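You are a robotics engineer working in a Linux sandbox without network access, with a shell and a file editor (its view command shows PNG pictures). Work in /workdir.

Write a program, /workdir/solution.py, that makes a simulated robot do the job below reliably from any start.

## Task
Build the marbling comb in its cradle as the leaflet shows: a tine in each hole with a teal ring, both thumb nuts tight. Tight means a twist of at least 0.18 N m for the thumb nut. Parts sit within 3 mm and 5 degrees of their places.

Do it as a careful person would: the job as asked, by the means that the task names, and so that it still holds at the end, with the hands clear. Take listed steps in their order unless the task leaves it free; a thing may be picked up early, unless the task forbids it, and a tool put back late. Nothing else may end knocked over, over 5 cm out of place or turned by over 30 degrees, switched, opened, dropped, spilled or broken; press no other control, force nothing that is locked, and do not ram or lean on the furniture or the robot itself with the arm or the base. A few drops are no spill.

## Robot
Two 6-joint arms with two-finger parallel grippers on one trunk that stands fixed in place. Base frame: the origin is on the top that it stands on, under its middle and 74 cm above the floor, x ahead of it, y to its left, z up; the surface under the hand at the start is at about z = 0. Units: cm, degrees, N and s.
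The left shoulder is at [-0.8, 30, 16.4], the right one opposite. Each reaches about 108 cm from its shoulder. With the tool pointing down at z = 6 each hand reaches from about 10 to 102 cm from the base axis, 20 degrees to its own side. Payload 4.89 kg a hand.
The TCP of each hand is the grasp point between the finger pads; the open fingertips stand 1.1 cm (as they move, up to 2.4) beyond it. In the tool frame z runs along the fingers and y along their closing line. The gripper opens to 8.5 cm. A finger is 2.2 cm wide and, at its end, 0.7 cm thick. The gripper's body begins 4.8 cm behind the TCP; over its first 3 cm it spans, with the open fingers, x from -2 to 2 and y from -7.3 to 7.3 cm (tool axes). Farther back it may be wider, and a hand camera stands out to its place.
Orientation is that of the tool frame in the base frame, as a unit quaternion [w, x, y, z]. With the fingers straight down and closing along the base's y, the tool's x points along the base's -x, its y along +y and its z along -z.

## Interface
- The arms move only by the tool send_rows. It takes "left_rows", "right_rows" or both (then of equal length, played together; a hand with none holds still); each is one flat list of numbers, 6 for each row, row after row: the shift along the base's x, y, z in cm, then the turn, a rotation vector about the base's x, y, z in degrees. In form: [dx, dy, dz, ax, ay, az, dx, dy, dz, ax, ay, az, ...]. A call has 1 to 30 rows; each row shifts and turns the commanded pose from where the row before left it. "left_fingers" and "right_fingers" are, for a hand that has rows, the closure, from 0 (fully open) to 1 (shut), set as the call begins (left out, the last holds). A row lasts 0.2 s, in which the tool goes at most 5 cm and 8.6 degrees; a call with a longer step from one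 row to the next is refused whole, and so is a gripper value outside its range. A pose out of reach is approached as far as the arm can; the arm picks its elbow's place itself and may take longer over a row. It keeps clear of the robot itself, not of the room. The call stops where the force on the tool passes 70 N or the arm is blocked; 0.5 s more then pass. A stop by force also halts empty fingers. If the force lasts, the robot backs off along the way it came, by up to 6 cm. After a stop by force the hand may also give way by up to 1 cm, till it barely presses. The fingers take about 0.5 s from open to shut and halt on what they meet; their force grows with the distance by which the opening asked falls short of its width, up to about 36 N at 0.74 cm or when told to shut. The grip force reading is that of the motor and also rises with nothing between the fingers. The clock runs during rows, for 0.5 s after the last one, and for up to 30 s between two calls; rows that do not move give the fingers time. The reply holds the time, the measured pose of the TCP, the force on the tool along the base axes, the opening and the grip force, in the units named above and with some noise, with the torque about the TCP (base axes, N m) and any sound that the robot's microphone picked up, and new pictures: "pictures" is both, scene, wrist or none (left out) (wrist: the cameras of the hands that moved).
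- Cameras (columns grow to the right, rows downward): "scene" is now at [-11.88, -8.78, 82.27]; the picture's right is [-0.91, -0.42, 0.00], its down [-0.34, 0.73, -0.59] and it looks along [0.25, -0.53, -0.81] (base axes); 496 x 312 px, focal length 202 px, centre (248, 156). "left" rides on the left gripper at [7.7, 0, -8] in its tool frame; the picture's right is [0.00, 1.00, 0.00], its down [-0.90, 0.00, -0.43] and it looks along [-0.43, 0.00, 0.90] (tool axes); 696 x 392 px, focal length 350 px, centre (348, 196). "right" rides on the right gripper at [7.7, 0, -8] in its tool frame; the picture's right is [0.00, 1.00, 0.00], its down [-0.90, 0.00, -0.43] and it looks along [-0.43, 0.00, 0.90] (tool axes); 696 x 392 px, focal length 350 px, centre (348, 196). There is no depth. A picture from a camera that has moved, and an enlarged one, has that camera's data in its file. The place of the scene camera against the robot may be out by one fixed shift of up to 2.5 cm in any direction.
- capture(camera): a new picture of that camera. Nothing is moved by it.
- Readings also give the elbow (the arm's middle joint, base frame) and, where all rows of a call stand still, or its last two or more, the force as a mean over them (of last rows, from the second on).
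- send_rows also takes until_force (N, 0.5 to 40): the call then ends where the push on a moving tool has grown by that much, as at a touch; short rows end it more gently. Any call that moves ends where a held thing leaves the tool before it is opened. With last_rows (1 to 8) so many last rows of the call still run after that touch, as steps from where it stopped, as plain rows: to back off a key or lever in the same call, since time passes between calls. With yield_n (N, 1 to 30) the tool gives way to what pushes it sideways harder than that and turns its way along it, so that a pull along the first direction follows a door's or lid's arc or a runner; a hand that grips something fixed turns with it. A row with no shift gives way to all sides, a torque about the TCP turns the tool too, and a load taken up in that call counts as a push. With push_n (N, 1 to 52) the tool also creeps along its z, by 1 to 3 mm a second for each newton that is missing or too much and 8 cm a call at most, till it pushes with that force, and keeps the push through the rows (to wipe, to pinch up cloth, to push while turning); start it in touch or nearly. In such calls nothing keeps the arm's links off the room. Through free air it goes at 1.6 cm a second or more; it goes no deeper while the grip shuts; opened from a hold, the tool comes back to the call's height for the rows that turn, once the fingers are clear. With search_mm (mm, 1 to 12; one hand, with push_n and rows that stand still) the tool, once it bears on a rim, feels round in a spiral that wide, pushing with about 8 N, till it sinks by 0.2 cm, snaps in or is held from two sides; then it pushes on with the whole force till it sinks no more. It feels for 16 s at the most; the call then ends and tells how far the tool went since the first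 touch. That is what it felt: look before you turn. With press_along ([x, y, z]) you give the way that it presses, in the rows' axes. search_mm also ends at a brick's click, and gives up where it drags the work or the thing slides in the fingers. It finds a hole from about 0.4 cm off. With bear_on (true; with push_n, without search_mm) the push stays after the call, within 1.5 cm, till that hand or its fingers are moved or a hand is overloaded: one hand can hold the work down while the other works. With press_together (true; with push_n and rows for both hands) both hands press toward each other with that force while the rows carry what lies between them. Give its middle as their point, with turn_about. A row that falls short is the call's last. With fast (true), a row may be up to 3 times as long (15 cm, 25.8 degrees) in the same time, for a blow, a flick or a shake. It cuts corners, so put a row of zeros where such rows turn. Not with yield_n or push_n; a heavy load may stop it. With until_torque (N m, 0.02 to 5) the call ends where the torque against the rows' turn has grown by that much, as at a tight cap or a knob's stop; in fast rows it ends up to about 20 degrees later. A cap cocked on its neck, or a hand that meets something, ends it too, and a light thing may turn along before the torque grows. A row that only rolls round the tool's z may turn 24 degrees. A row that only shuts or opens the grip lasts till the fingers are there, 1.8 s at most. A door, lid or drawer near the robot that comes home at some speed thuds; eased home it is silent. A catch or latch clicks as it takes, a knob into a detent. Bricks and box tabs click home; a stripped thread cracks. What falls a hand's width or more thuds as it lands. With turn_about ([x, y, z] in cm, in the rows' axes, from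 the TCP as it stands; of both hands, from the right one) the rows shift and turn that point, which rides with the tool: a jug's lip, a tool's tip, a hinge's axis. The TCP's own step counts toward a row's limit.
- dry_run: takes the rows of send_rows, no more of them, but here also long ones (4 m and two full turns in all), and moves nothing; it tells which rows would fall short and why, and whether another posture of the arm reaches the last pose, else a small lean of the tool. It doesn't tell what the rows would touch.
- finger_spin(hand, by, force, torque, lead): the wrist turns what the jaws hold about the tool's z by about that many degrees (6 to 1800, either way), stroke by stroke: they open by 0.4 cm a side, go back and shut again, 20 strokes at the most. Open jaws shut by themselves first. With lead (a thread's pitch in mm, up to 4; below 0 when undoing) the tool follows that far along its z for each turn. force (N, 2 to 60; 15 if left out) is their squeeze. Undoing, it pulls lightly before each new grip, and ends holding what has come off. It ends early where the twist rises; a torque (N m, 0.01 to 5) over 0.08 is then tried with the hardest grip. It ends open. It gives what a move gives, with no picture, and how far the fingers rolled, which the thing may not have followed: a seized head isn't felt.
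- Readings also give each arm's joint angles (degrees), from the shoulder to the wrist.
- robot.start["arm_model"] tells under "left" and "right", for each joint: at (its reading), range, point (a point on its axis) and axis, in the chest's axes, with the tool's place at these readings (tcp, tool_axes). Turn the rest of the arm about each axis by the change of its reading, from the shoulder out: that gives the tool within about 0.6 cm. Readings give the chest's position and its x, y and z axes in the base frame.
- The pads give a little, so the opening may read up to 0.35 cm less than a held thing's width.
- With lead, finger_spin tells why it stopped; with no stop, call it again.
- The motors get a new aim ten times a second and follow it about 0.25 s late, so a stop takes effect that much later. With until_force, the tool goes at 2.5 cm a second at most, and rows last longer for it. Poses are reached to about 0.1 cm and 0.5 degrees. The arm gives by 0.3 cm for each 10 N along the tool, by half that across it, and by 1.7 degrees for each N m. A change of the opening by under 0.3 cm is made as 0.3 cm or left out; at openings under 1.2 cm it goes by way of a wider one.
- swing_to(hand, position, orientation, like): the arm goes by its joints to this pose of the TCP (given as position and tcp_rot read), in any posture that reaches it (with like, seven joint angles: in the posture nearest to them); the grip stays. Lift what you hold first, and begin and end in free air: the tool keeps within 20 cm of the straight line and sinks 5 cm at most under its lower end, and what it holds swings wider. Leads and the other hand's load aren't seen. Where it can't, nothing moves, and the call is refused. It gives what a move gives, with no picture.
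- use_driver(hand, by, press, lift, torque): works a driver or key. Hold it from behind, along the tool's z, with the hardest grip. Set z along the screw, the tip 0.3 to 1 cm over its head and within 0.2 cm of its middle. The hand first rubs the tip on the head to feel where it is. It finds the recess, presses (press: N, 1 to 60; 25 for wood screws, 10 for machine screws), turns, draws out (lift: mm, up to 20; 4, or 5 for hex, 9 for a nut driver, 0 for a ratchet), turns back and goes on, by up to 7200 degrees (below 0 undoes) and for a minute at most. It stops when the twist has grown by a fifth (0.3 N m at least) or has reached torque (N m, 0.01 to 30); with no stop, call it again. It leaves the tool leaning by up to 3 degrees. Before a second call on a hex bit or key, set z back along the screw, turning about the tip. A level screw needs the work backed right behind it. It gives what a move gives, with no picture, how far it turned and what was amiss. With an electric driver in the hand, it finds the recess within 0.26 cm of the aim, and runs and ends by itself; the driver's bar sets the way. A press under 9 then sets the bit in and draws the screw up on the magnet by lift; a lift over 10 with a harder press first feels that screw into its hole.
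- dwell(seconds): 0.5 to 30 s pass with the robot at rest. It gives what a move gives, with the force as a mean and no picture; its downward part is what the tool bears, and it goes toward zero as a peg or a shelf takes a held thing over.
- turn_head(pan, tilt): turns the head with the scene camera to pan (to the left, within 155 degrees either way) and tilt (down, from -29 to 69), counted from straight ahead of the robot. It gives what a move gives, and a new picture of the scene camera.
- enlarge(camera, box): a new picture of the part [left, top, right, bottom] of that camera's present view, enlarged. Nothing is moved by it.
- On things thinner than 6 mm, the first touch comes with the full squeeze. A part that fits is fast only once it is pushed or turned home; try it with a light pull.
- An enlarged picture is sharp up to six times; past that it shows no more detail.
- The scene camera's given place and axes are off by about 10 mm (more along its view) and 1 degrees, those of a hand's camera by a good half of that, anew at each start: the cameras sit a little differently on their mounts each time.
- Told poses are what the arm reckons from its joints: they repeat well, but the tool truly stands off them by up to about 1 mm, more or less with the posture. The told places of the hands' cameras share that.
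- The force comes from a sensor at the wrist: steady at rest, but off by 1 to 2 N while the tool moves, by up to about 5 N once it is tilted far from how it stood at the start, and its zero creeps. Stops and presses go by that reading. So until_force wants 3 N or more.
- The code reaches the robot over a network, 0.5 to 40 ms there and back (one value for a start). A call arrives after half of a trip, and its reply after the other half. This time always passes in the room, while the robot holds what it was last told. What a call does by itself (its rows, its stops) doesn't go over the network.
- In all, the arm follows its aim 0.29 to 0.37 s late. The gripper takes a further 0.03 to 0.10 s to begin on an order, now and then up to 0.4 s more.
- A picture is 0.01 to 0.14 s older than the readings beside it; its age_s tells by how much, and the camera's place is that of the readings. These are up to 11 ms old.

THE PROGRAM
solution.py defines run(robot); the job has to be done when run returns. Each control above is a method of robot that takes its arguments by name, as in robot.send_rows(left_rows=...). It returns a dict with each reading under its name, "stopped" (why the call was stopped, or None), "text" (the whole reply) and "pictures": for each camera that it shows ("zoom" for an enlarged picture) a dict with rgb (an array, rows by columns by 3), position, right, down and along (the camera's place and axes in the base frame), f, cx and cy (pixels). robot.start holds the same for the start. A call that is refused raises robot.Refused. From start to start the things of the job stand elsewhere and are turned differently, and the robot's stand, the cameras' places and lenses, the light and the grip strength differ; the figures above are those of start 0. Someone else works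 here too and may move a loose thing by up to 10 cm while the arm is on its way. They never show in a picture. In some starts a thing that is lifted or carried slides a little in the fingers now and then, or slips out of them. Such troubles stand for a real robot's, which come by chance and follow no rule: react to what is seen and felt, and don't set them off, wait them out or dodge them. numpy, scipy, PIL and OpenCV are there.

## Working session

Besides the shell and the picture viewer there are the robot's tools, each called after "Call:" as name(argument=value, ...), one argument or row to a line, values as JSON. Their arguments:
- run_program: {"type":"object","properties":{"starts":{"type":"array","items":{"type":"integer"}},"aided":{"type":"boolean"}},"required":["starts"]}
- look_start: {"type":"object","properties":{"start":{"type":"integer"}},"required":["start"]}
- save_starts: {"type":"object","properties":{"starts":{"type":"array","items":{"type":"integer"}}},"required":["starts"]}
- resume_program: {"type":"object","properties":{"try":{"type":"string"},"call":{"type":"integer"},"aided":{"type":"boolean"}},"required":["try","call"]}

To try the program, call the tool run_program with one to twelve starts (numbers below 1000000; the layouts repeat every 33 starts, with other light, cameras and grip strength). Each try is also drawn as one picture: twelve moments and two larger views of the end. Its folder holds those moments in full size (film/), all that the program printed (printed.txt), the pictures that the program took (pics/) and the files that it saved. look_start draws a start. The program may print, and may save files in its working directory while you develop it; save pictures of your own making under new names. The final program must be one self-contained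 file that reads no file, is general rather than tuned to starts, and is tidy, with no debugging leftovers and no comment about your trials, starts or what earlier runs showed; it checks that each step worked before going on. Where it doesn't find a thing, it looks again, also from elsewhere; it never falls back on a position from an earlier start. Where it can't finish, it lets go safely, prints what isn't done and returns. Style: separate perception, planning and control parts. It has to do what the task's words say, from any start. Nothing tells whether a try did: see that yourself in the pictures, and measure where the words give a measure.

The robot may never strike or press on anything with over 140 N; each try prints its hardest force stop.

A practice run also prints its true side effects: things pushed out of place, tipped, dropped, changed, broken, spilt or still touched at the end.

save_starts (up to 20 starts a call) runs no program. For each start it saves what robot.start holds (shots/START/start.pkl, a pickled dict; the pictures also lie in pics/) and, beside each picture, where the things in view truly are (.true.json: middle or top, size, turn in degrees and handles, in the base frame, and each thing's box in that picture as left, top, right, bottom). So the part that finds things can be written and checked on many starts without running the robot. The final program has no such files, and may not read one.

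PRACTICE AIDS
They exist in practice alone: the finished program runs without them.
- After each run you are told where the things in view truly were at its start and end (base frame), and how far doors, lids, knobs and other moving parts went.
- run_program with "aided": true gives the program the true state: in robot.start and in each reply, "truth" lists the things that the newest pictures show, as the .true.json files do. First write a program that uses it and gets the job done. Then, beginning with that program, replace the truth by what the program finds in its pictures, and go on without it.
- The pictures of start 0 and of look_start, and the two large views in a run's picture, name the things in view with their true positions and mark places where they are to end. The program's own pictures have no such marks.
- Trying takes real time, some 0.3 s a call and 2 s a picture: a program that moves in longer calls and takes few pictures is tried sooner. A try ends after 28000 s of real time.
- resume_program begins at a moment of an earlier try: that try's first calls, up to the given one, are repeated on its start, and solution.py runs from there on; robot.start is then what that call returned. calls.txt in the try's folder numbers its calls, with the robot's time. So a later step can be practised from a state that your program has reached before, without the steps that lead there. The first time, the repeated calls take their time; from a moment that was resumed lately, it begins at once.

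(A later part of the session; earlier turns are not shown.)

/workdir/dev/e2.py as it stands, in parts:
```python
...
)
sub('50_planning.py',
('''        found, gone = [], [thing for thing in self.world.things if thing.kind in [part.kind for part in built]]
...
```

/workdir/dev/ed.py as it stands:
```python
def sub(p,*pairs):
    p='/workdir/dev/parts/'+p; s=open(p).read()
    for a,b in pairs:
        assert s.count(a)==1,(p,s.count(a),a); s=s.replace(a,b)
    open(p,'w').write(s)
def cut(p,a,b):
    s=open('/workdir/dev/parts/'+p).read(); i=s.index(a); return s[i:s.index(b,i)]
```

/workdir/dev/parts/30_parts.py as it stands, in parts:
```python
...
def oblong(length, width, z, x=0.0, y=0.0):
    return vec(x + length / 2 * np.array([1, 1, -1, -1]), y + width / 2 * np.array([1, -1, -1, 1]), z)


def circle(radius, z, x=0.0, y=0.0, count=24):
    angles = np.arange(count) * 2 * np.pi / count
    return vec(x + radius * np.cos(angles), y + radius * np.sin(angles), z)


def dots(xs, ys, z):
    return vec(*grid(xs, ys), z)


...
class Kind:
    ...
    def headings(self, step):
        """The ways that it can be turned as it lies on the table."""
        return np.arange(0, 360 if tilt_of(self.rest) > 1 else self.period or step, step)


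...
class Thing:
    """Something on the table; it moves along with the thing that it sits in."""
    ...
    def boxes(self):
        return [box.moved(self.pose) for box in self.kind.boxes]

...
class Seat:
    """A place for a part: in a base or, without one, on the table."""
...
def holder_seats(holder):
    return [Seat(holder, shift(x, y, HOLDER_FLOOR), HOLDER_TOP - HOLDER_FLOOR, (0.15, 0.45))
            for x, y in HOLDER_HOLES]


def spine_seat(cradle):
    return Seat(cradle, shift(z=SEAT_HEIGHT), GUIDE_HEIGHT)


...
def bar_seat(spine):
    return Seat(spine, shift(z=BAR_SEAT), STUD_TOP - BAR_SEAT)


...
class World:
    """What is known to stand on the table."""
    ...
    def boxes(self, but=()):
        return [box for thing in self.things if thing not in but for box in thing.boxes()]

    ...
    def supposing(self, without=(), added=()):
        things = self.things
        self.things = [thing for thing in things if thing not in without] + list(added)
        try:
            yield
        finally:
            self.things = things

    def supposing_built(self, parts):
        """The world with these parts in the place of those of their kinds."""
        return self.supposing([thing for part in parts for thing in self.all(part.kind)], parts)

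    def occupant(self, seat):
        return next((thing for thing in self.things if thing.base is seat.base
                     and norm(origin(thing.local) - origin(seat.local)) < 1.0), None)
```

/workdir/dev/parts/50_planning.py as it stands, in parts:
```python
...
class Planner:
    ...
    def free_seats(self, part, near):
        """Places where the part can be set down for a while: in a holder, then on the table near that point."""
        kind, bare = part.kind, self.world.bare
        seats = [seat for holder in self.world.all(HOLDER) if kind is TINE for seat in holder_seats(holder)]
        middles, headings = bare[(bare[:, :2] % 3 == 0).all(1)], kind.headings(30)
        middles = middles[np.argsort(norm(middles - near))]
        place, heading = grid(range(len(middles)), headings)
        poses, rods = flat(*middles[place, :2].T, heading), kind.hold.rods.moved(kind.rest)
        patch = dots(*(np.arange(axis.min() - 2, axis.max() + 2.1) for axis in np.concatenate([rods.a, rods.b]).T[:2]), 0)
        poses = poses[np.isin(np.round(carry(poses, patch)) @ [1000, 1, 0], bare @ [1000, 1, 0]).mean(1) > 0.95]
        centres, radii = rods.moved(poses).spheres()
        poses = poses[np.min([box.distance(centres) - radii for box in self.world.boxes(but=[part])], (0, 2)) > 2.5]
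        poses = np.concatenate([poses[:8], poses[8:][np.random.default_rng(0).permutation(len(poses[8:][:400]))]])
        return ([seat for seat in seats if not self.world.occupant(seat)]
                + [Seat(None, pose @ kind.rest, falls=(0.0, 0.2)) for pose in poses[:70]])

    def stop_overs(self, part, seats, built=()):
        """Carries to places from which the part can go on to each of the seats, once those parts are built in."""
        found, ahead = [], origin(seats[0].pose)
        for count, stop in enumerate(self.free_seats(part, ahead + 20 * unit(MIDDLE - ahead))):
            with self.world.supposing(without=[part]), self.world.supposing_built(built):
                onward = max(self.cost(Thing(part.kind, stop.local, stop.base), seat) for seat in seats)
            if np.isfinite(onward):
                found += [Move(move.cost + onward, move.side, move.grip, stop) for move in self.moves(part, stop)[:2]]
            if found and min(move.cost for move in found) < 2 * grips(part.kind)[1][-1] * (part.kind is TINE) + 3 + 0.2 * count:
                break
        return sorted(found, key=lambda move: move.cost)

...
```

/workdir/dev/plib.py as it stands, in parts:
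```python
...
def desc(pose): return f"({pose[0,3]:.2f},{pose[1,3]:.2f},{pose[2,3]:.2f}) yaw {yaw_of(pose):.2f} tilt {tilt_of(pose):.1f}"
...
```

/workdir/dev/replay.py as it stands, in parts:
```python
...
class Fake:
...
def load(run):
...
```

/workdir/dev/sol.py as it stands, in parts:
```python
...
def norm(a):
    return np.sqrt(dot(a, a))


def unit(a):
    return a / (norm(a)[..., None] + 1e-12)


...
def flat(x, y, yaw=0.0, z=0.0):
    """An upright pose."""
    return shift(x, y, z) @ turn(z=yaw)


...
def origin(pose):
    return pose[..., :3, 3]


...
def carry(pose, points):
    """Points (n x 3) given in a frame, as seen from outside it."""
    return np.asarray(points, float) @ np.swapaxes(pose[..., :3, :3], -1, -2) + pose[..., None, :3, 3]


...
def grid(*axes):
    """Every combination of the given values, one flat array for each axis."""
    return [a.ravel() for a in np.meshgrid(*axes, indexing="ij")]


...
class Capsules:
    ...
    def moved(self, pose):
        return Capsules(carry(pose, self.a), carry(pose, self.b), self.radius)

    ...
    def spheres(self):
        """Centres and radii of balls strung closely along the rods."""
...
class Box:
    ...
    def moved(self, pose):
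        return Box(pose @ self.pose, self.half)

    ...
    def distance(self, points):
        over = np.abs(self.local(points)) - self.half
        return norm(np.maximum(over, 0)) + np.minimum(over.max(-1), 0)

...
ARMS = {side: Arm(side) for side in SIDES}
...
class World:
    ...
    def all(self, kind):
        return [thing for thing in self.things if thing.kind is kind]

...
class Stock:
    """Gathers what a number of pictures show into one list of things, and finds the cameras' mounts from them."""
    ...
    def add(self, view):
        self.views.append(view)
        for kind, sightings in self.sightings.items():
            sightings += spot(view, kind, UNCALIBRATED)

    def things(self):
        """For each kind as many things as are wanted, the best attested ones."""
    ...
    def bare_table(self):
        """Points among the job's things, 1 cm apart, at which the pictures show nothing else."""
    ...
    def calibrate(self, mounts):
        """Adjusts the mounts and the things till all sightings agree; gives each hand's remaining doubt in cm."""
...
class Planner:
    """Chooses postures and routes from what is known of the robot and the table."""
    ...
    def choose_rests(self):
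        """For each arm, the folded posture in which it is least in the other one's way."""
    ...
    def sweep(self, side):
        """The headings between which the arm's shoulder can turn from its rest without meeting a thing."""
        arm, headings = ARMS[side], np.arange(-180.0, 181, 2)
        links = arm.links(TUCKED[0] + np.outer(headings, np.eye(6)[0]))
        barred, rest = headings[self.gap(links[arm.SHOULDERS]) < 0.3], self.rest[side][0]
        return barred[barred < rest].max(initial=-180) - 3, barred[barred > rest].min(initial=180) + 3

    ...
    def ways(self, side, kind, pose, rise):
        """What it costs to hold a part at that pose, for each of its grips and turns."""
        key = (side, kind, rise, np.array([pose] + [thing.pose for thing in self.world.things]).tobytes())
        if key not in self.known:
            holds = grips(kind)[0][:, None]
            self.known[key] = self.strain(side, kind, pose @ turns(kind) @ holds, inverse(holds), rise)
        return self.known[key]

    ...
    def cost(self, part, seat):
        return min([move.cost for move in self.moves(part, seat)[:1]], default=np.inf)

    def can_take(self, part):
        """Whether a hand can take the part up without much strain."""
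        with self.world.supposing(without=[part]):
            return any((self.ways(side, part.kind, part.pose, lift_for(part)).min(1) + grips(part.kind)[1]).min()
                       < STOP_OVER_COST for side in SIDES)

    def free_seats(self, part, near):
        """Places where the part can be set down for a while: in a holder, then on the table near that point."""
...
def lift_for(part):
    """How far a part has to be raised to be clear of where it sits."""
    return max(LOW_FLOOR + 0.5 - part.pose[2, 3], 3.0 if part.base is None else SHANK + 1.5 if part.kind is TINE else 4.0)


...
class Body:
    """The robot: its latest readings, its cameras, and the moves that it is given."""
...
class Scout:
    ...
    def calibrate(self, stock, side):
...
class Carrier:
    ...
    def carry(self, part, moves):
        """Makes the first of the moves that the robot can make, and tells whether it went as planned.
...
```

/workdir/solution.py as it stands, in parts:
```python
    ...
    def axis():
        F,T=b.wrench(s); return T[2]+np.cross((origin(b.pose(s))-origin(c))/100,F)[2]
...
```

```bash
cd /workdir/dev; cat ed.py build.sh mk.sh rec.py hook.py replay.py plib.py t9.py; ls; ls /workdir; ls /workdir/tries 2>/dev/null | tail -20
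```

```text
def sub(p,*pairs):
    p='/workdir/dev/parts/'+p; s=open(p).read()
    for a,b in pairs:
        assert s.count(a)==1,(p,s.count(a),a); s=s.replace(a,b)
    open(p,'w').write(s)
def cut(p,a,b):
    s=open('/workdir/dev/parts/'+p).read(); i=s.index(a); return s[i:s.index(b,i)]
#!/bin/sh
cat /workdir/dev/parts/*.py > /workdir/dev/sol.py
#!/bin/sh
cd /workdir/dev; sh build.sh; cat sol.py hook.py > ../solution.py; python3 -m py_compile ../solution.py
import pickle, numpy as np
class Rec:
    """wraps the robot, keeps the readings of each picture"""
    def __init__(s,robot): s._r=robot; s.start=robot.start; s.Refused=robot.Refused; s.log=[]; s.n=0; s.out=open('trace.txt','w',buffering=1); s.state={k:v for k,v in robot.start.items() if k not in('pictures','arm_model')}; s.first=dict(s.state)
    def __getattr__(s,name):
        f=getattr(s._r,name)
        def g(**k):
            s.n+=1; r=f(**k); s.state.update({a:b for a,b in r.items() if a!='pictures'}); st=s.state
            if name in('capture','enlarge'): s.log.append((name,k['camera'],dict(s.state)))
            line=f"{s.n} {st['time']:.1f} {name}"
            for side in('left','right'):
                if side+'_rows' in k and name=='send_rows':
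                    R=np.reshape(k[side+'_rows'],(-1,6))
                    line+=f" {side[0]} n{len(R)} d{R.sum(0).round(2).tolist()} {({a:round(b,2) for a,b in k.items() if 'rows' not in a}) or ''} p{st[side+'_position']} F{st[side+'_ft_force']} T{st[side+'_ft_torque']} o{st[side+'_opening']} g{st[side+'_grip_force']} {('TOUCH' if 'as much as was asked' in (r['stopped'] or '') else (r['stopped'] or ''))}"
            snd=[l for l in r['text'].split('\n') if 'sound' in l.lower() or 'heard' in l.lower()]
            s.out.write(line.replace(', ',' ')+(' '+' '.join(snd)[:80] if snd else '')+'\n')
            return r
        return g
    def save(s): pickle.dump((s.first,s.log),open('states.pkl','wb'))


_run = run
def run(robot):
    import sys, traceback, pickle, time, builtins
    sys.path.insert(0, '/workdir/dev')
    from rec import Rec
    np.set_printoptions(suppress=True, linewidth=200, precision=2)
    robot = Rec(robot)
    def dev_print(*a):
        line = ' '.join(map(str, a))
        robot.out.write('## ' + line + '\n')
        if not line.startswith('   ') and not line[:1].isdigit():
            builtins.print(f"[{robot.n}] {line}")
    _run.__globals__['print'] = dev_print
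    try:
        _run(robot)
    except Exception:
        dev_print(traceback.format_exc()[-900:])
    dev_print('END', robot.state['time'], 'cpu', round(time.process_time()))
    robot.save()
from plib import *
import pickle, glob
NAMES={'comb spine':SPINE,'comb handle bar':BAR,'thumb nut':NUT,'tine holder':HOLDER,'comb cradle':CRADLE,'comb leaflet':LEAFLET,'comb tine':TINE}
class Fake:
    def __init__(s,st): s.start=st
def load(run):
    first,log=pickle.load(open(run+'/states.pkl','rb'))
    files=[f[:-4] for f in sorted(glob.glob(run+'/pics/*.png')) if '/000_' not in f]
    body=Body(Fake(first)); views=[]; truth={}
    for (c,cam,st),f in zip(log,files):
        for t in st.get('truth',[]): truth[(t['name'],round(t['centre'][0]/1.5),round(t['centre'][1]/1.5))]=t
        if cam=='scene': continue
        body.state=st; p=vis0.load(f); v=body.view(cam,p,views[-1].whole if c=='enlarge' else None); v.rgb=p['rgb']; v.name=f.split('/')[-1]; v.side=cam; v.state=st
        v.whole=views[-1].whole if c=='enlarge' else v; views.append(v)
    return body,views,list(truth.values())
RUNS=sorted(glob.glob('/workdir/runs/01[56]_start*'),key=lambda r:int(r.split('start')[1]))
import sys, importlib, os, subprocess
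sys.path.insert(0,'/workdir/dev')
import numpy as np, cv2
np.set_printoptions(suppress=True,linewidth=170,precision=3)
import vis0
from sol import *
import sol
NOLINKS=Capsules.of([((6,-42,0),(6,-42,17),6.5)])
def mkview(path,mount=None,opening=8.5,whole=None,links=NOLINKS):
    p=vis0.load(path); mount=np.zeros(6) if mount is None else mount
    v=View('left' if 'left' in path else 'right',p,mount,[],links,whole); tool=v.told@inverse(CAMERA); v.fingers=[b.moved(tool) for b in finger_boxes(opening)]
    v.rgb=p['rgb']; v.name=path.split('/')[-1]; v.tool=tool; return v
def draw(view,traces=(),scale=2,img=None):
    if img is None: img=cv2.resize(view.rgb[...,::-1],None,fx=scale,fy=scale,interpolation=cv2.INTER_CUBIC).copy()
    for t,pose in traces:
        P=view.project(carry(pose,t.points))
        for p,q,f in zip(P,t.pixels,t.found):
            cv2.circle(img,tuple(np.round(((p+.5)*scale-.5)*16).astype(int).tolist()),12,(0,255,0) if f else (0,0,255),-1,cv2.LINE_AA,4)
            if f: cv2.line(img,tuple(np.round(((p+.5)*scale-.5)*16).astype(int).tolist()),tuple(np.round(((q+.5)*scale-.5)*16).astype(int).tolist()),(255,0,255),1,cv2.LINE_AA,4)
    return img
def desc(pose): return f"({pose[0,3]:.2f},{pose[1,3]:.2f},{pose[2,3]:.2f}) yaw {yaw_of(pose):.2f} tilt {tilt_of(pose):.1f}"
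def sheet(ims,cols,out='/workdir/pics/m.png'):
    h=max(i.shape[0] for i in ims); w=max(i.shape[1] for i in ims); o=[]
    for i in ims:
        c=np.zeros((h,w,3),np.uint8); c[:i.shape[0],:i.shape[1]]=i; o.append(c)
    while len(o)%cols: o.append(np.zeros((h,w,3),np.uint8))
    cv2.imwrite(out,np.vstack([np.hstack(o[k:k+cols]) for k in range(0,len(o),cols)]))
# planner on surveyed layouts
from replay import *
import time
class B:
    def __init__(s): s.q=dict(left=np.array([0,-15,100,85,90,0.]),right=np.array([-40,-15,100,85,90,0.]))
    def joints(s,side): return s.q[side]
    def opening(s,side): return 4.
    def pose(s,side): return ARMS[side].pose(s.q[side])
def lean(g): return round(np.degrees(np.arctan2(np.hypot(g[0,2],g[1,2])*np.sign(-g[2,0]),-g[2,2])))
def layout(r):
    c=r+'/things.pkl'
    if not os.path.exists(c):
        b,views,truth=load(r); st=Stock()
        for v in views: st.add(v)
        th=st.things(); st.calibrate(b.mounts); L=[(t.kind.name,t.pose) for t in th]
        if 'leaflet' not in [n for n,_ in L]: t=[x for x in truth if 'leaflet' in x['name']][0]; L.append(('leaflet',flat(*t['centre'][:2],t['yaw'])))
        pickle.dump(L,open(c,'wb'))
    K={k.name:k for k in WANTED}; return [Thing(K[n],p) for n,p in pickle.load(open(c,'rb'))]
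for r in RUNS[int(sys.argv[1])::int(sys.argv[2])]:
    w=World(); w.things=layout(r); b=B(); p=Planner(b,w); t0=time.time(); out=[]
    pts=np.concatenate([carry(t.pose,oblong(*(2*t.kind.boxes[0].half[:2]),0)) for t in w.things if t.kind is not LEAFLET])
    H=ConvexHull(pts[:,:2]).equations; c=dots(np.arange(0,80),np.arange(-100,100),0); w.bare=c[(c[:,:2]@H[:,:2].T+H[:,2]).max(1)<4]
    for h in w.all(HOLDER): w.things+=[Thing(TINE,s.local,h) for s in holder_seats(h)]
    p.choose_rests(); b.q=dict(p.rest)
    def bring(part,seat):
        for k in range(3):
            m=next(p.options(part,seat,STOP_OVER_COST if k==0 else 99),None)
            if m is None: out.append('FAIL '+part.kind.name); part.base,part.local=seat.base,seat.local; return
            out.append(f"{part.kind.name[-3:]}:{m.side[0]}{lean(m.grip)}/{m.cost:.1f}"+('' if m.seat is seat else '>'))
            part.base,part.local=m.seat.base,m.seat.local
            if m.seat is seat: return
    cr=w.all(CRADLE)[0]; S=Thing(SPINE,spine_seat(cr).local,cr); Bb=Thing(BAR,bar_seat(S).local,S)
    for kind,seats,built in ((BAR,[bar_seat(S)],[S]),(NUT,nut_seats(S),[S,Bb]),(TINE,tine_seats(S,[HOLES[0],HOLES[-1]]),[S])):
        for part in w.all(kind):
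            with w.supposing(without=[t for t in w.things if t.kind in [x.kind for x in built]],added=built): ok=p.can_take(part)
            if ok: continue
            m=p.stop_overs(part,seats,built)
            if not m: out.append('NOFERRY '+kind.name); continue
            m=m[0]; out.append(f"ferry-{kind.name[-3:]}:{m.side[0]}{lean(m.grip)}/{m.cost:.1f}@{m.seat.pose[0,3]:.0f},{m.seat.pose[1,3]:.0f}"); part.base,part.local=m.seat.base,m.seat.local
    sp=w.all(SPINE)[0]; bring(sp,spine_seat(w.all(CRADLE)[0]))
    seats=tine_seats(sp,[(x,.9*(-1)**k) for k,x in enumerate(np.arange(-7.5,8,3))])
    while seats:
        c,t,s=p.pairs([t for t in w.all(TINE) if t.base is not sp],seats)[0]; bring(t,s); seats=[x for x in seats if x is not s]
    bring(w.all(BAR)[0],bar_seat(sp))
    seats=sorted(nut_seats(sp), key=lambda seat: -min([s.cost for s in p.strokes(seat)], default=0))
    for k,seat in enumerate(seats):
        n=next(nut for _, nut, stud in p.pairs([n for n in w.all(NUT) if n.base is not sp], seats[k:]) if stud is seat)
        bring(n,seat); s=p.strokes(seat); out.append(f"stroke:{s[0].side[0]}{lean(s[0].grip)}/{s[0].arc:.0f}/{s[0].cost:.1f}" if s else 'NOSTROKE'); n.local=shift(z=-.53)@n.local
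    s=p.strokes(seats[0]); out.append(f"stroke:{s[0].side[0]}{lean(s[0].grip)}/{s[0].arc:.0f}/{s[0].cost:.1f}" if s else 'NOSTROKE')
    print(r.split('start')[1],round(w.all(CRADLE)[0].pose[1,3]),[int(v[0]) for v in p.rest.values()],' '.join(out),f'{time.time()-t0:.0f}s',flush=True)
__pycache__
build.sh
capfit.py
capfit2.py
e1.py
e2.py
ed.py
hook.py
kin0.py
meas1.py
meas2.py
mk.sh
parts
plib.py
probe_an.py
rec.py
replay.py
rows.pkl
scat.py
sol.py
t.py
t1.py
t10.py
t11.py
t12.py
t2.py
t3.py
t4.py
t5.py
t6.py
t7.py
t8.py
t9.py
t_kin.py
vis0.py
xb.py
__pycache__
dev
mont.py
ortho.py
pics
runs
sheet.py
shots
solution.py
start0
survey.py
```

```bash
cd /workdir/dev; sh mk.sh; ls ../runs | tail -20; ls ../runs/025_start2 ../runs/025_start2/pics; tail -30 ../runs/025_start2/trace.txt | cut -c1-220
cat > t13.py <<'E'
from replay import *
import time
r=sys.argv[1]
b,views,truth=load(r); st=Stock()
for v in views: st.add(v)
th=st.things(); st.calibrate(b.mounts)
w=World(); w.things=th; w.bare=st.bare_table()
pickle.dump(([(t.kind.name,t.pose) for t in th],w.bare,b.state),open('/tmp/w.pkl','wb'))
img=np.full((900,1400,3),255,np.uint8)
P=lambda p:(int(700-p[1]*7),int(800-p[0]*7))
for c in w.bare: cv2.circle(img,P(c),2,(0,200,0),-1)
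for t in th:
    for bx in t.boxes()[:1]:
        cv2.polylines(img,[np.array([P(p) for p in carry(bx.pose,oblong(*2*bx.half[:2],0))])],True,(0,0,0),2)
    cv2.putText(img,t.kind.name,P(origin(t.pose)),0,.5,(0,0,255))
for a in ARMS.values(): cv2.circle(img,P(a.foot),int(9.5*7),(255,0,0),2)
cv2.imwrite('/workdir/pics/m.png',img)
E
python3 t13.py ../runs/025_start2
```

```text
016_start5
016_start6
016_start7
016_start8
016_start9
017_start2
017_start4
018_start2
018_start7
019_start2
020_start2
021_start2
022_start2
023_start2
024_start2
025_start2
025_start7
026_start7
027_start7
028_start7
../runs/025_start2:
calls.txt
film
film.png
pics
printed.txt
solution.py
states.pkl
trace.txt

../runs/025_start2/pics:
000_left.json
000_left.png
000_right.json
000_right.png
000_scene.json
000_scene.png
001_left.json
001_left.png
002_right.json
002_right.png
006_right.json
006_right.png
009_right.json
009_right.png
013_left.json
013_left.png
017_right.json
017_right.png
020_left.json
020_left.png
024_right.json
024_right.png
030_right.json
030_right.png
034_right.json
034_right.png
042_left.json
042_left.png
046_left.json
046_left.png
16 26.2 send_rows l n8 d[-13.92 3.52 2.14 4.65 18.1 29.39]  p[29.67 -5.46 33.92] F[-0.2 -0.4 -1.2] T[0.06 0.03 -0.07] o8.51 g0.0 
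17 26.2 capture
18 26.2 dry_run
19 31.1 send_rows r n12 d[36.64 2.31 -5.52 11.76 -37.72 -25.06]  p[39.64 -67.95 33.9] F[-0.3 0.3 0.7] T[-0.06 -0.02 -0.01] o8.51 g0.0 
20 31.1 capture
21 31.1 dry_run
22 35.4 send_rows l n12 d[14.37 34.06 2.76 -0.09 -25.5 1.67]  p[43.98 28.54 36.66] F[-0.1 -1.6 -0.1] T[0.25 -0.04 -0.02] o8.51 g0.2 
23 35.4 dry_run
24 38.5 send_rows r n12 d[-10.54 33.46 -12.46 0.29 35.95 3.51]  p[29.06 -34.51 21.53] F[0.2 -1.2 -0.9] T[0.18 0.08 -0.08] o8.51 g0.0 
25 38.5 capture
##    mount right [-0.14  0.13  0.32 -0.66 -0.02  0.16] 0.047
26 38.5 dry_run
27 44.8 send_rows r n19 d[0.79 31.78 -1.74 -40.61 -35.17 -111.09]  p[29.89 -2.66 19.8] F[0.1 -0.3 -0.2] T[0.07 0.01 -0.02] o8.51 g0.1 
28 44.8 capture
##    mount right [-0.14  0.09  0.32 -0.71 -0.01  0.13] 0.038
29 44.8 dry_run
30 53.6 send_rows r n30 d[-41.45 -23.46 18.36 12.72 14.43 222.69]  p[-11.52 -26.18 38.14] F[0.0 0.3 -0.1] T[-0.03 0.01 0.0] o8.51 g0.0 
31 55.7 send_rows r n7 d[-13.07 10.37 -1.5 0.0 -0.0 16.6]  p[-24.63 -15.77 36.64] F[0.3 -0.2 0.1] T[0.05 0.04 0.0] o8.51 g0.1 
32 55.7 dry_run
33 60.0 send_rows l n18 d[-14.24 -31.35 -16.87 -11.81 -5.46 -119.66]  p[29.73 -2.72 19.81] F[-0.6 -0.6 -0.6] T[0.11 -0.08 -0.01] o8.51 g0.0 
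34 60.0 capture
##    mount left [-0.25  0.1   0.18  0.04  0.11  0.49] 0.063
35 60.0 dry_run
36 67.0 send_rows l n22 d[-1.27 -5.82 1.64 31.13 45.3 141.51]  p[28.49 -8.56 21.46] F[-1.2 -2.3 -1.2] T[0.29 -0.08 -0.12] o8.51 g0.1 
37 67.0 capture
##    mount left [-0.07  0.47  0.27  0.5  -0.12  0.4 ] 0.049
## Stopped, as no hand can carry the handle bar. Not done: fetch the far parts, seat the spine, set the tines, lay the handle bar, fasten the nuts.
38 67.0 dry_run
39 72.1 send_rows l n13 d[15.56 37.16 15.21 8.23 -26.23 -28.03]  p[44.01 28.56 36.68] F[-0.4 -1.2 -0.4] T[0.19 -0.07 0.0] o8.51 g0.0 
## END 72.1 cpu 19
```

View /workdir/pics/m.png

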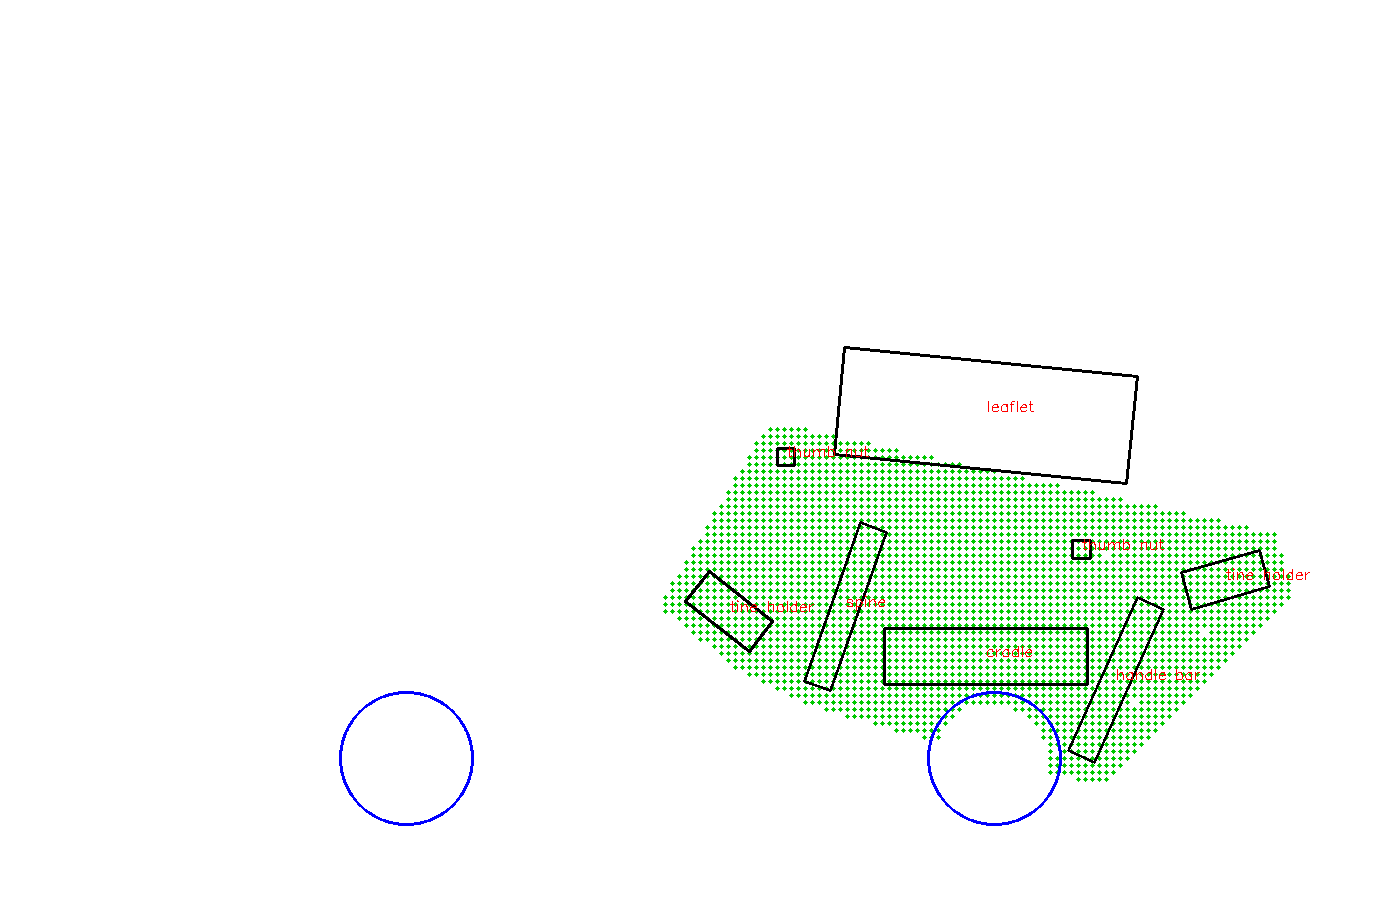

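```bash
cd /workdir/dev; cat > t14.py <<'E'
from replay import *
import time
L,bare,state=pickle.load(open('/tmp/w.pkl','rb'))
K={k.name:k for k in WANTED}
w=World(); w.things=[Thing(K[n],p) for n,p in L]; w.bare=bare
for h in w.all(HOLDER): w.things+=[Thing(TINE,s.local,h) for s in holder_seats(h)]
b=Body(Fake(state)); p=Planner(b,w); p.choose_rests(); print(p.rest)
cr=w.all(CRADLE)[0]; S=Thing(SPINE,spine_seat(cr).local,cr); bar=w.all(BAR)[0]; seat=bar_seat(S)
print(desc(bar.pose),desc(cr.pose),p.can_take(bar))
for side in SIDES:
    with w.supposing(without=[bar]): print(side,p.sweep(side),p.ways(side,BAR,bar.pose,lift_for(bar)).min())
ahead=origin(seat.pose)
for stop in p.free_seats(bar,ahead + 20 * unit(MIDDLE - ahead))[:70]:
    with w.supposing(without=[bar]), w.supposing_built([S]):
        on=p.cost(Thing(BAR,stop.local,None),seat)
    print(desc(stop.pose),round(on,1),round(p.cost(bar,stop),1))
E
python3 t14.py 2>&1 | head -60
```

```text
{'left': array([  0., -15., 100.,  85.,  90.,   0.]), 'right': array([120., -15., 100.,  85.,  90.,   0.])}
(17.15,-59.42,0.00) yaw 155.79 tilt 0.0 (20.45,-40.85,0.00) yaw 90.01 tilt 0.0 True
left (np.float64(-183.0), np.float64(183.0)) inf
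right (np.float64(-183.0), np.float64(183.0)) 0.0
(21.00,-60.00,0.00) yaw 0.00 tilt 0.0 inf 1.6
(18.00,-60.00,0.00) yaw 0.00 tilt 0.0 inf 1.6
(15.00,-60.00,0.00) yaw 150.00 tilt 0.0 inf 3.8
(27.00,-63.00,0.00) yaw 0.00 tilt 0.0 inf 1.6
(24.00,-63.00,0.00) yaw 0.00 tilt 0.0 inf 1.6
(21.00,-63.00,0.00) yaw 0.00 tilt 0.0 inf 1.6
(15.00,-63.00,0.00) yaw 120.00 tilt 0.0 inf 2.8
```

View /workdir/runs/025_start2/film.png

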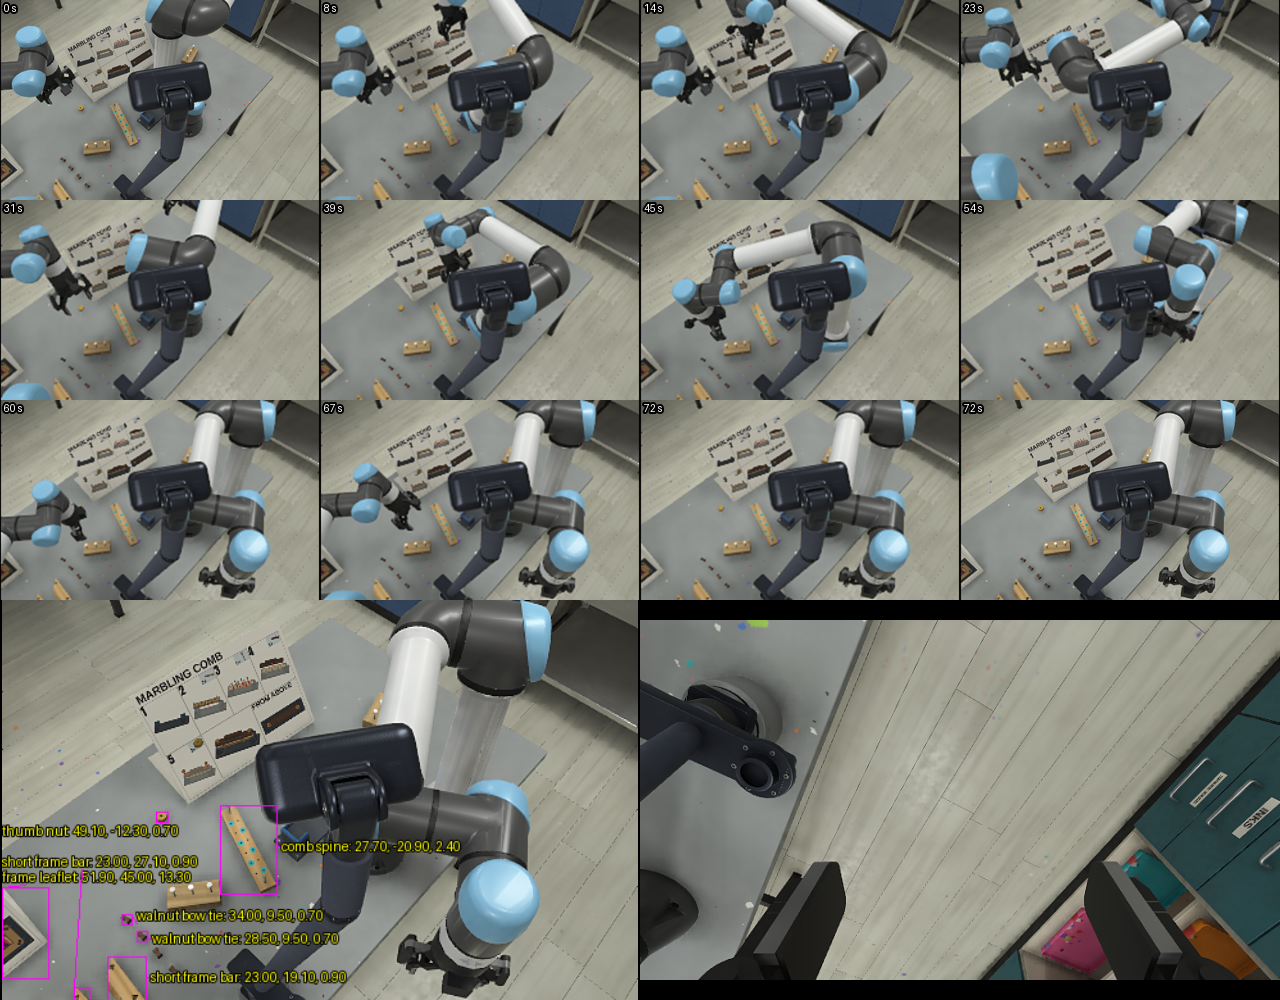

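```bash
cd /workdir/dev; cat > e3.py <<'E'
from ed import *
sub('50_planning.py',(cut('50_planning.py','        middles, headings = bare[','    def stop_overs'),
'''        middles = bare[(bare[:, :2] % 2 == 0).all(1)]
        place, heading = grid(range(len(middles)), kind.headings(15 if kind.period else 30))
        poses, rods = flat(*middles[place, :2].T, heading), kind.hold.rods.moved(kind.rest)
        patch = dots(*(np.arange(axis.min() - 1.5, axis.max() + 1.6) for axis in np.concatenate([rods.a, rods.b]).T[:2]), 0)
        poses = poses[np.isin(np.round(carry(poses, patch)) @ [1000, 1, 0], bare @ [1000, 1, 0]).mean(1) > 0.95]
        centres, radii = rods.moved(poses).spheres()
        gaps = np.min([(box.distance(centres) - radii).min(-1) for box in self.world.boxes(but=[part])], 0)
        variety = np.random.default_rng(0).exponential(12, len(poses))
        ranks = norm((origin(poses) - near)[:, :2]) + 8 * np.clip(3.5 - gaps, 0, None) + variety
        poses = poses[[k for k in np.argsort(ranks) if gaps[k] > 1.3]]
        return ([seat for seat in seats if not self.world.occupant(seat)]
                + [Seat(None, pose @ kind.rest, falls=(0.0, 0.2)) for pose in poses[:70]])

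'''))
E
python3 e3.py; sh build.sh; time python3 t14.py 2>&1 | head -40; sed -i 's/max(1)<4\]/max(1)<3]/' t9.py; (python3 t9.py 0 2 > /tmp/a.txt & python3 t9.py 1 2 > /tmp/b.txt; wait); cat /tmp/a.txt /tmp/b.txt
```

```text
{'left': array([  0., -15., 100.,  85.,  90.,   0.]), 'right': array([120., -15., 100.,  85.,  90.,   0.])}
(17.15,-59.42,0.00) yaw 155.79 tilt 0.0 (20.45,-40.85,0.00) yaw 90.01 tilt 0.0 True
left (np.float64(-183.0), np.float64(183.0)) inf
right (np.float64(-183.0), np.float64(183.0)) 0.0
(30.00,-40.00,0.00) yaw 90.00 tilt 0.0 1.8 1.8
(36.00,-40.00,0.00) yaw 60.00 tilt 0.0 1.9 1.6
(30.00,-42.00,0.00) yaw 90.00 tilt 0.0 1.8 1.6
(36.00,-42.00,0.00) yaw 60.00 tilt 0.0 1.9 1.6
(30.00,-38.00,0.00) yaw 90.00 tilt 0.0 1.8 2.0
(40.00,-38.00,0.00) yaw 75.00 tilt 0.0 1.8 1.6
(28.00,-40.00,0.00) yaw 90.00 tilt 0.0 1.8 3.3
(32.00,-44.00,0.00) yaw 75.00 tilt 0.0 1.9 1.6
(28.00,-38.00,0.00) yaw 90.00 tilt 0.0 1.8 2.7
(30.00,-48.00,0.00) yaw 90.00 tilt 0.0 1.9 1.6
(30.00,-50.00,0.00) yaw 90.00 tilt 0.0 1.9 1.6
(32.00,-40.00,0.00) yaw 105.00 tilt 0.0 1.8 1.6
(36.00,-38.00,0.00) yaw 120.00 tilt 0.0 1.8 1.6
(34.00,-38.00,0.00) yaw 120.00 tilt 0.0 1.8 1.6
(38.00,-36.00,0.00) yaw 60.00 tilt 0.0 1.8 1.6
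(40.00,-36.00,0.00) yaw 75.00 tilt 0.0 1.8 1.6
(12.00,-60.00,0.00) yaw 135.00 tilt 0.0 inf inf
(12.00,-60.00,0.00) yaw 120.00 tilt 0.0 inf inf
(28.00,-46.00,0.00) yaw 90.00 tilt 0.0 1.9 1.6
(38.00,-34.00,0.00) yaw 60.00 tilt 0.0 1.8 1.6
(30.00,-54.00,0.00) yaw 90.00 tilt 0.0 1.9 1.6
(38.00,-42.00,0.00) yaw 105.00 tilt 0.0 1.8 1.6
(34.00,-42.00,0.00) yaw 60.00 tilt 0.0 1.9 1.6
(26.00,-62.00,0.00) yaw 0.00 tilt 0.0 inf 1.6
(40.00,-40.00,0.00) yaw 75.00 tilt 0.0 1.9 1.6
(30.00,-46.00,0.00) yaw 90.00 tilt 0.0 1.9 1.6
(28.00,-64.00,0.00) yaw 15.00 tilt 0.0 inf 1.6
(20.00,-62.00,0.00) yaw 0.00 tilt 0.0 inf 1.6
(30.00,-50.00,0.00) yaw 75.00 tilt 0.0 1.9 1.6
(30.00,-52.00,0.00) yaw 90.00 tilt 0.0 1.9 1.6
(32.00,-48.00,0.00) yaw 75.00 tilt 0.0 1.9 1.6
(34.00,-42.00,0.00) yaw 75.00 tilt 0.0 1.9 1.6
(14.00,-60.00,0.00) yaw 165.00 tilt 0.0 inf 1.7
(28.00,-50.00,0.00) yaw 90.00 tilt 0.0 1.9 2.0
(32.00,-46.00,0.00) yaw 75.00 tilt 0.0 1.9 1.6
(32.00,-38.00,0.00) yaw 105.00 tilt 0.0 1.8 1.6
0 -46 [0, 120] ferry-bar:r12/4.2@30,-48 ferry-nut:r12/4.8@28,-16 ferry-ine:r44/7.0@36,-41 ine:l12/3.9 ine:l12/0.9 ine:l12/1.0 ine:l12/1.1 ine:l34/3.7 ine:r44/5.5 ine:r52/7.7 bar:l12/3.2 nut:l42/3.4 stroke:r52/45/8.5 nut:l0/0.8 stroke:l0/210/2.3 stroke:r52/30/11.9 15s
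2 -41 [0, 120] ferry-bar:r22/3.6@32,-40 ferry-ine:r34/6.7@28,-33 ferry-ine:r34/6.7@40,-39 ferry-ine:r44/7.1@38,-13 ine:l12/3.2 ine:l0/0.7 ine:l0/0.8 ine:l12/0.9 ine:r34/3.7 ine:l34/3.7 ine:r34/3.9 bar:l22/2.0 nut:l32/2.3 stroke:r52/52/7.3 nut:l0/0.8 stroke:l12/210/1.8 stroke:l32/45/7.9 18s
4 -36 [0, 120] ine:l0/1.0 ine:l12/0.9 ine:l12/0.9 ine:r12/1.4 ine:l12/1.6 ine:r22/1.9 ine:r22/1.9 bar:r32/2.6 nut:l32/2.3 stroke:l22/98/6.5 nut:l0/0.7 stroke:l12/210/1.8 stroke:l22/98/6.5 14s
6 -41 [0, 120] ferry-nut:r12/3.5@30,-24 ferry-ine:r34/6.8@30,-35 ferry-ine:r34/7.5@36,-19 ferry-ine:r34/6.9@30,-47 ine:l12/3.2 ine:l0/0.7 ine:l0/0.8 ine:l12/0.9 ine:r34/3.7 ine:l34/3.7 ine:r44/4.2 bar:l22/2.1 nut:l32/2.1 stroke:r52/52/7.3 nut:l0/0.8 stroke:l12/210/1.8 stroke:l32/45/8.0 16s
8 -41 [0, 120] ferry-bar:r0/2.8@36,-40 ferry-ine:r34/6.8@30,-31 ferry-ine:r44/7.5@30,-41 ferry-ine:r44/7.4@21,-24 ine:l12/3.1 ine:l0/0.7 ine:l0/0.8 ine:l12/0.9 ine:r34/3.7 ine:l44/3.9 ine:l44/4.0 bar:l22/2.0 nut:r42/4.1 stroke:r52/52/7.3 nut:l12/1.0 stroke:l12/210/1.8 stroke:l32/45/7.9 17s
10 -41 [0, 120] ferry-nut:r12/3.5@20,-20 ferry-ine:r44/7.6@28,-35 ferry-ine:r34/7.0@31,-13 ferry-ine:r34/6.8@27,-43 ine:l12/3.1 ine:l0/0.8 ine:l0/0.8 ine:l12/0.9 ine:r34/3.7 ine:l34/3.7 ine:r34/3.8 bar:l32/2.7 nut:l32/2.1 stroke:r52/52/7.3 nut:l0/0.7 stroke:l12/210/1.8 stroke:l32/45/7.9 16s
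12 -41 [0, 120] ferry-nut:r12/3.5@20,-20 ferry-ine:r34/7.1@39,-33 ferry-ine:r34/7.2@41,-23 ferry-ine:r34/6.9@30,-47 ine:l12/3.2 ine:l0/0.7 ine:l0/0.8 ine:l12/0.9 ine:l34/3.7 ine:l34/3.8 ine:r34/3.9 bar:l22/2.2 nut:l32/2.1 stroke:r52/52/7.3 nut:l0/0.8 stroke:l12/210/1.8 stroke:l32/45/8.0 17s
14 -46 [0, 120] ferry-nut:r12/4.7@36,-34 ferry-ine:r44/7.0@28,-39 ferry-ine:r44/7.4@29,-20 ine:l12/4.1 ine:l12/0.9 ine:l12/1.0 ine:l12/1.1 ine:r34/3.7 ine:l44/3.9 ine:r52/6.1 bar:l32/5.4 nut:l42/3.3 stroke:r52/45/8.6 nut:l0/0.8 stroke:l12/158/2.4 stroke:l-42/38/11.8 15s
1 -41 [0, 120] ferry-ine:r34/6.7@31,-29 ferry-ine:r44/6.9@36,-29 ferry-ine:r34/6.9@34,-47 ine:l12/3.3 ine:l0/0.7 ine:l0/0.8 ine:l12/0.9 ine:r34/3.6 ine:r34/3.7 ine:l34/3.7 bar:r42/6.2 nut:l32/2.2 stroke:r52/52/7.3 nut:l0/0.8 stroke:l12/210/1.8 stroke:l32/45/8.0 15s
3 -41 [0, 120] ferry-bar:r12/6.1@28,-60 ferry-nut:r12/3.5@16,-20 ferry-ine:r34/6.8@28,-35 ferry-ine:r34/6.8@40,-31 ferry-ine:r34/6.7@19,-24 ine:l12/2.8 ine:l0/0.8 ine:l0/0.8 ine:l12/0.9 ine:l34/3.6 ine:r34/3.7 ine:l34/3.7 bar:r42/4.4 nut:r32/2.1 stroke:r52/60/6.6 nut:l0/0.7 stroke:l12/210/1.8 stroke:l32/45/7.9 18s
5 -41 [0, 120] ferry-ine:r34/6.7@28,-35 ine:l12/3.0 ine:l0/0.8 ine:l0/0.8 ine:l12/0.9 ine:r44/3.6 ine:r34/3.7 ine:r52/6.1 bar:l22/2.0 nut:r32/2.5 stroke:r52/60/6.8 nut:l0/0.8 stroke:l12/210/1.8 stroke:l32/45/7.9 13s
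7 -36 [0, 120] ferry-nut:r12/2.6@30,-28 ine:l12/1.1 ine:l12/0.9 ine:l12/0.9 ine:r12/1.4 ine:l12/1.5 ine:r22/1.8 ine:r22/1.8 bar:r42/4.3 nut:l22/1.3 stroke:l22/98/6.6 nut:l0/0.8 stroke:l12/210/1.8 stroke:l22/98/6.6 15s
9 -41 [0, 120] ferry-nut:r12/3.6@32,-26 ferry-ine:r34/7.3@37,-37 ferry-ine:r44/7.5@35,-21 ferry-ine:r34/7.5@27,-27 ine:l12/3.0 ine:l0/0.7 ine:l0/0.8 ine:l12/0.9 ine:r34/3.8 ine:r34/3.9 ine:r44/4.2 bar:r42/4.5 nut:l32/2.2 stroke:r52/60/6.7 nut:l0/0.8 stroke:l12/210/1.8 stroke:l32/45/7.9 15s
11 -41 [0, 120] ferry-nut:r12/3.6@30,-32 ferry-ine:r34/7.0@27,-13 ferry-ine:r44/7.1@25,-23 ferry-ine:r44/8.4@13,-33 ine:l12/2.9 ine:l0/0.8 ine:l0/0.8 ine:l12/1.0 ine:r34/3.8 ine:r34/3.8 ine:r44/4.3 bar:l22/2.1 nut:l32/2.2 stroke:r52/60/6.9 nut:l0/0.8 stroke:l12/210/1.8 stroke:l32/45/7.9 15s
13 -41 [0, 120] ferry-nut:r42/8.7@30,-14 ferry-ine:r34/6.8@30,-29 ferry-ine:r34/6.9@21,-17 ferry-ine:r34/6.8@27,-37 ine:l12/2.9 ine:l0/0.7 ine:l0/0.7 ine:l12/0.9 ine:r34/3.6 ine:l34/3.7 ine:r34/3.8 bar:l32/2.6 nut:l32/2.2 stroke:r52/60/6.7 nut:l0/0.8 stroke:l12/210/1.8 stroke:l32/52/7.8 22s
23 20 [135, -75] ine:r0/0.7 ine:l0/0.8 ine:l12/0.9 ine:l12/0.9 ine:l0/1.1 ine:l0/1.2 ine:l0/1.2 bar:l0/0.4 nut:l0/0.8 stroke:l12/210/1.8 nut:l0/1.1 stroke:r12/210/1.8 stroke:l12/210/1.8 21s
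real	0m10.697s
user	0m10.585s
sys	0m0.173s
```

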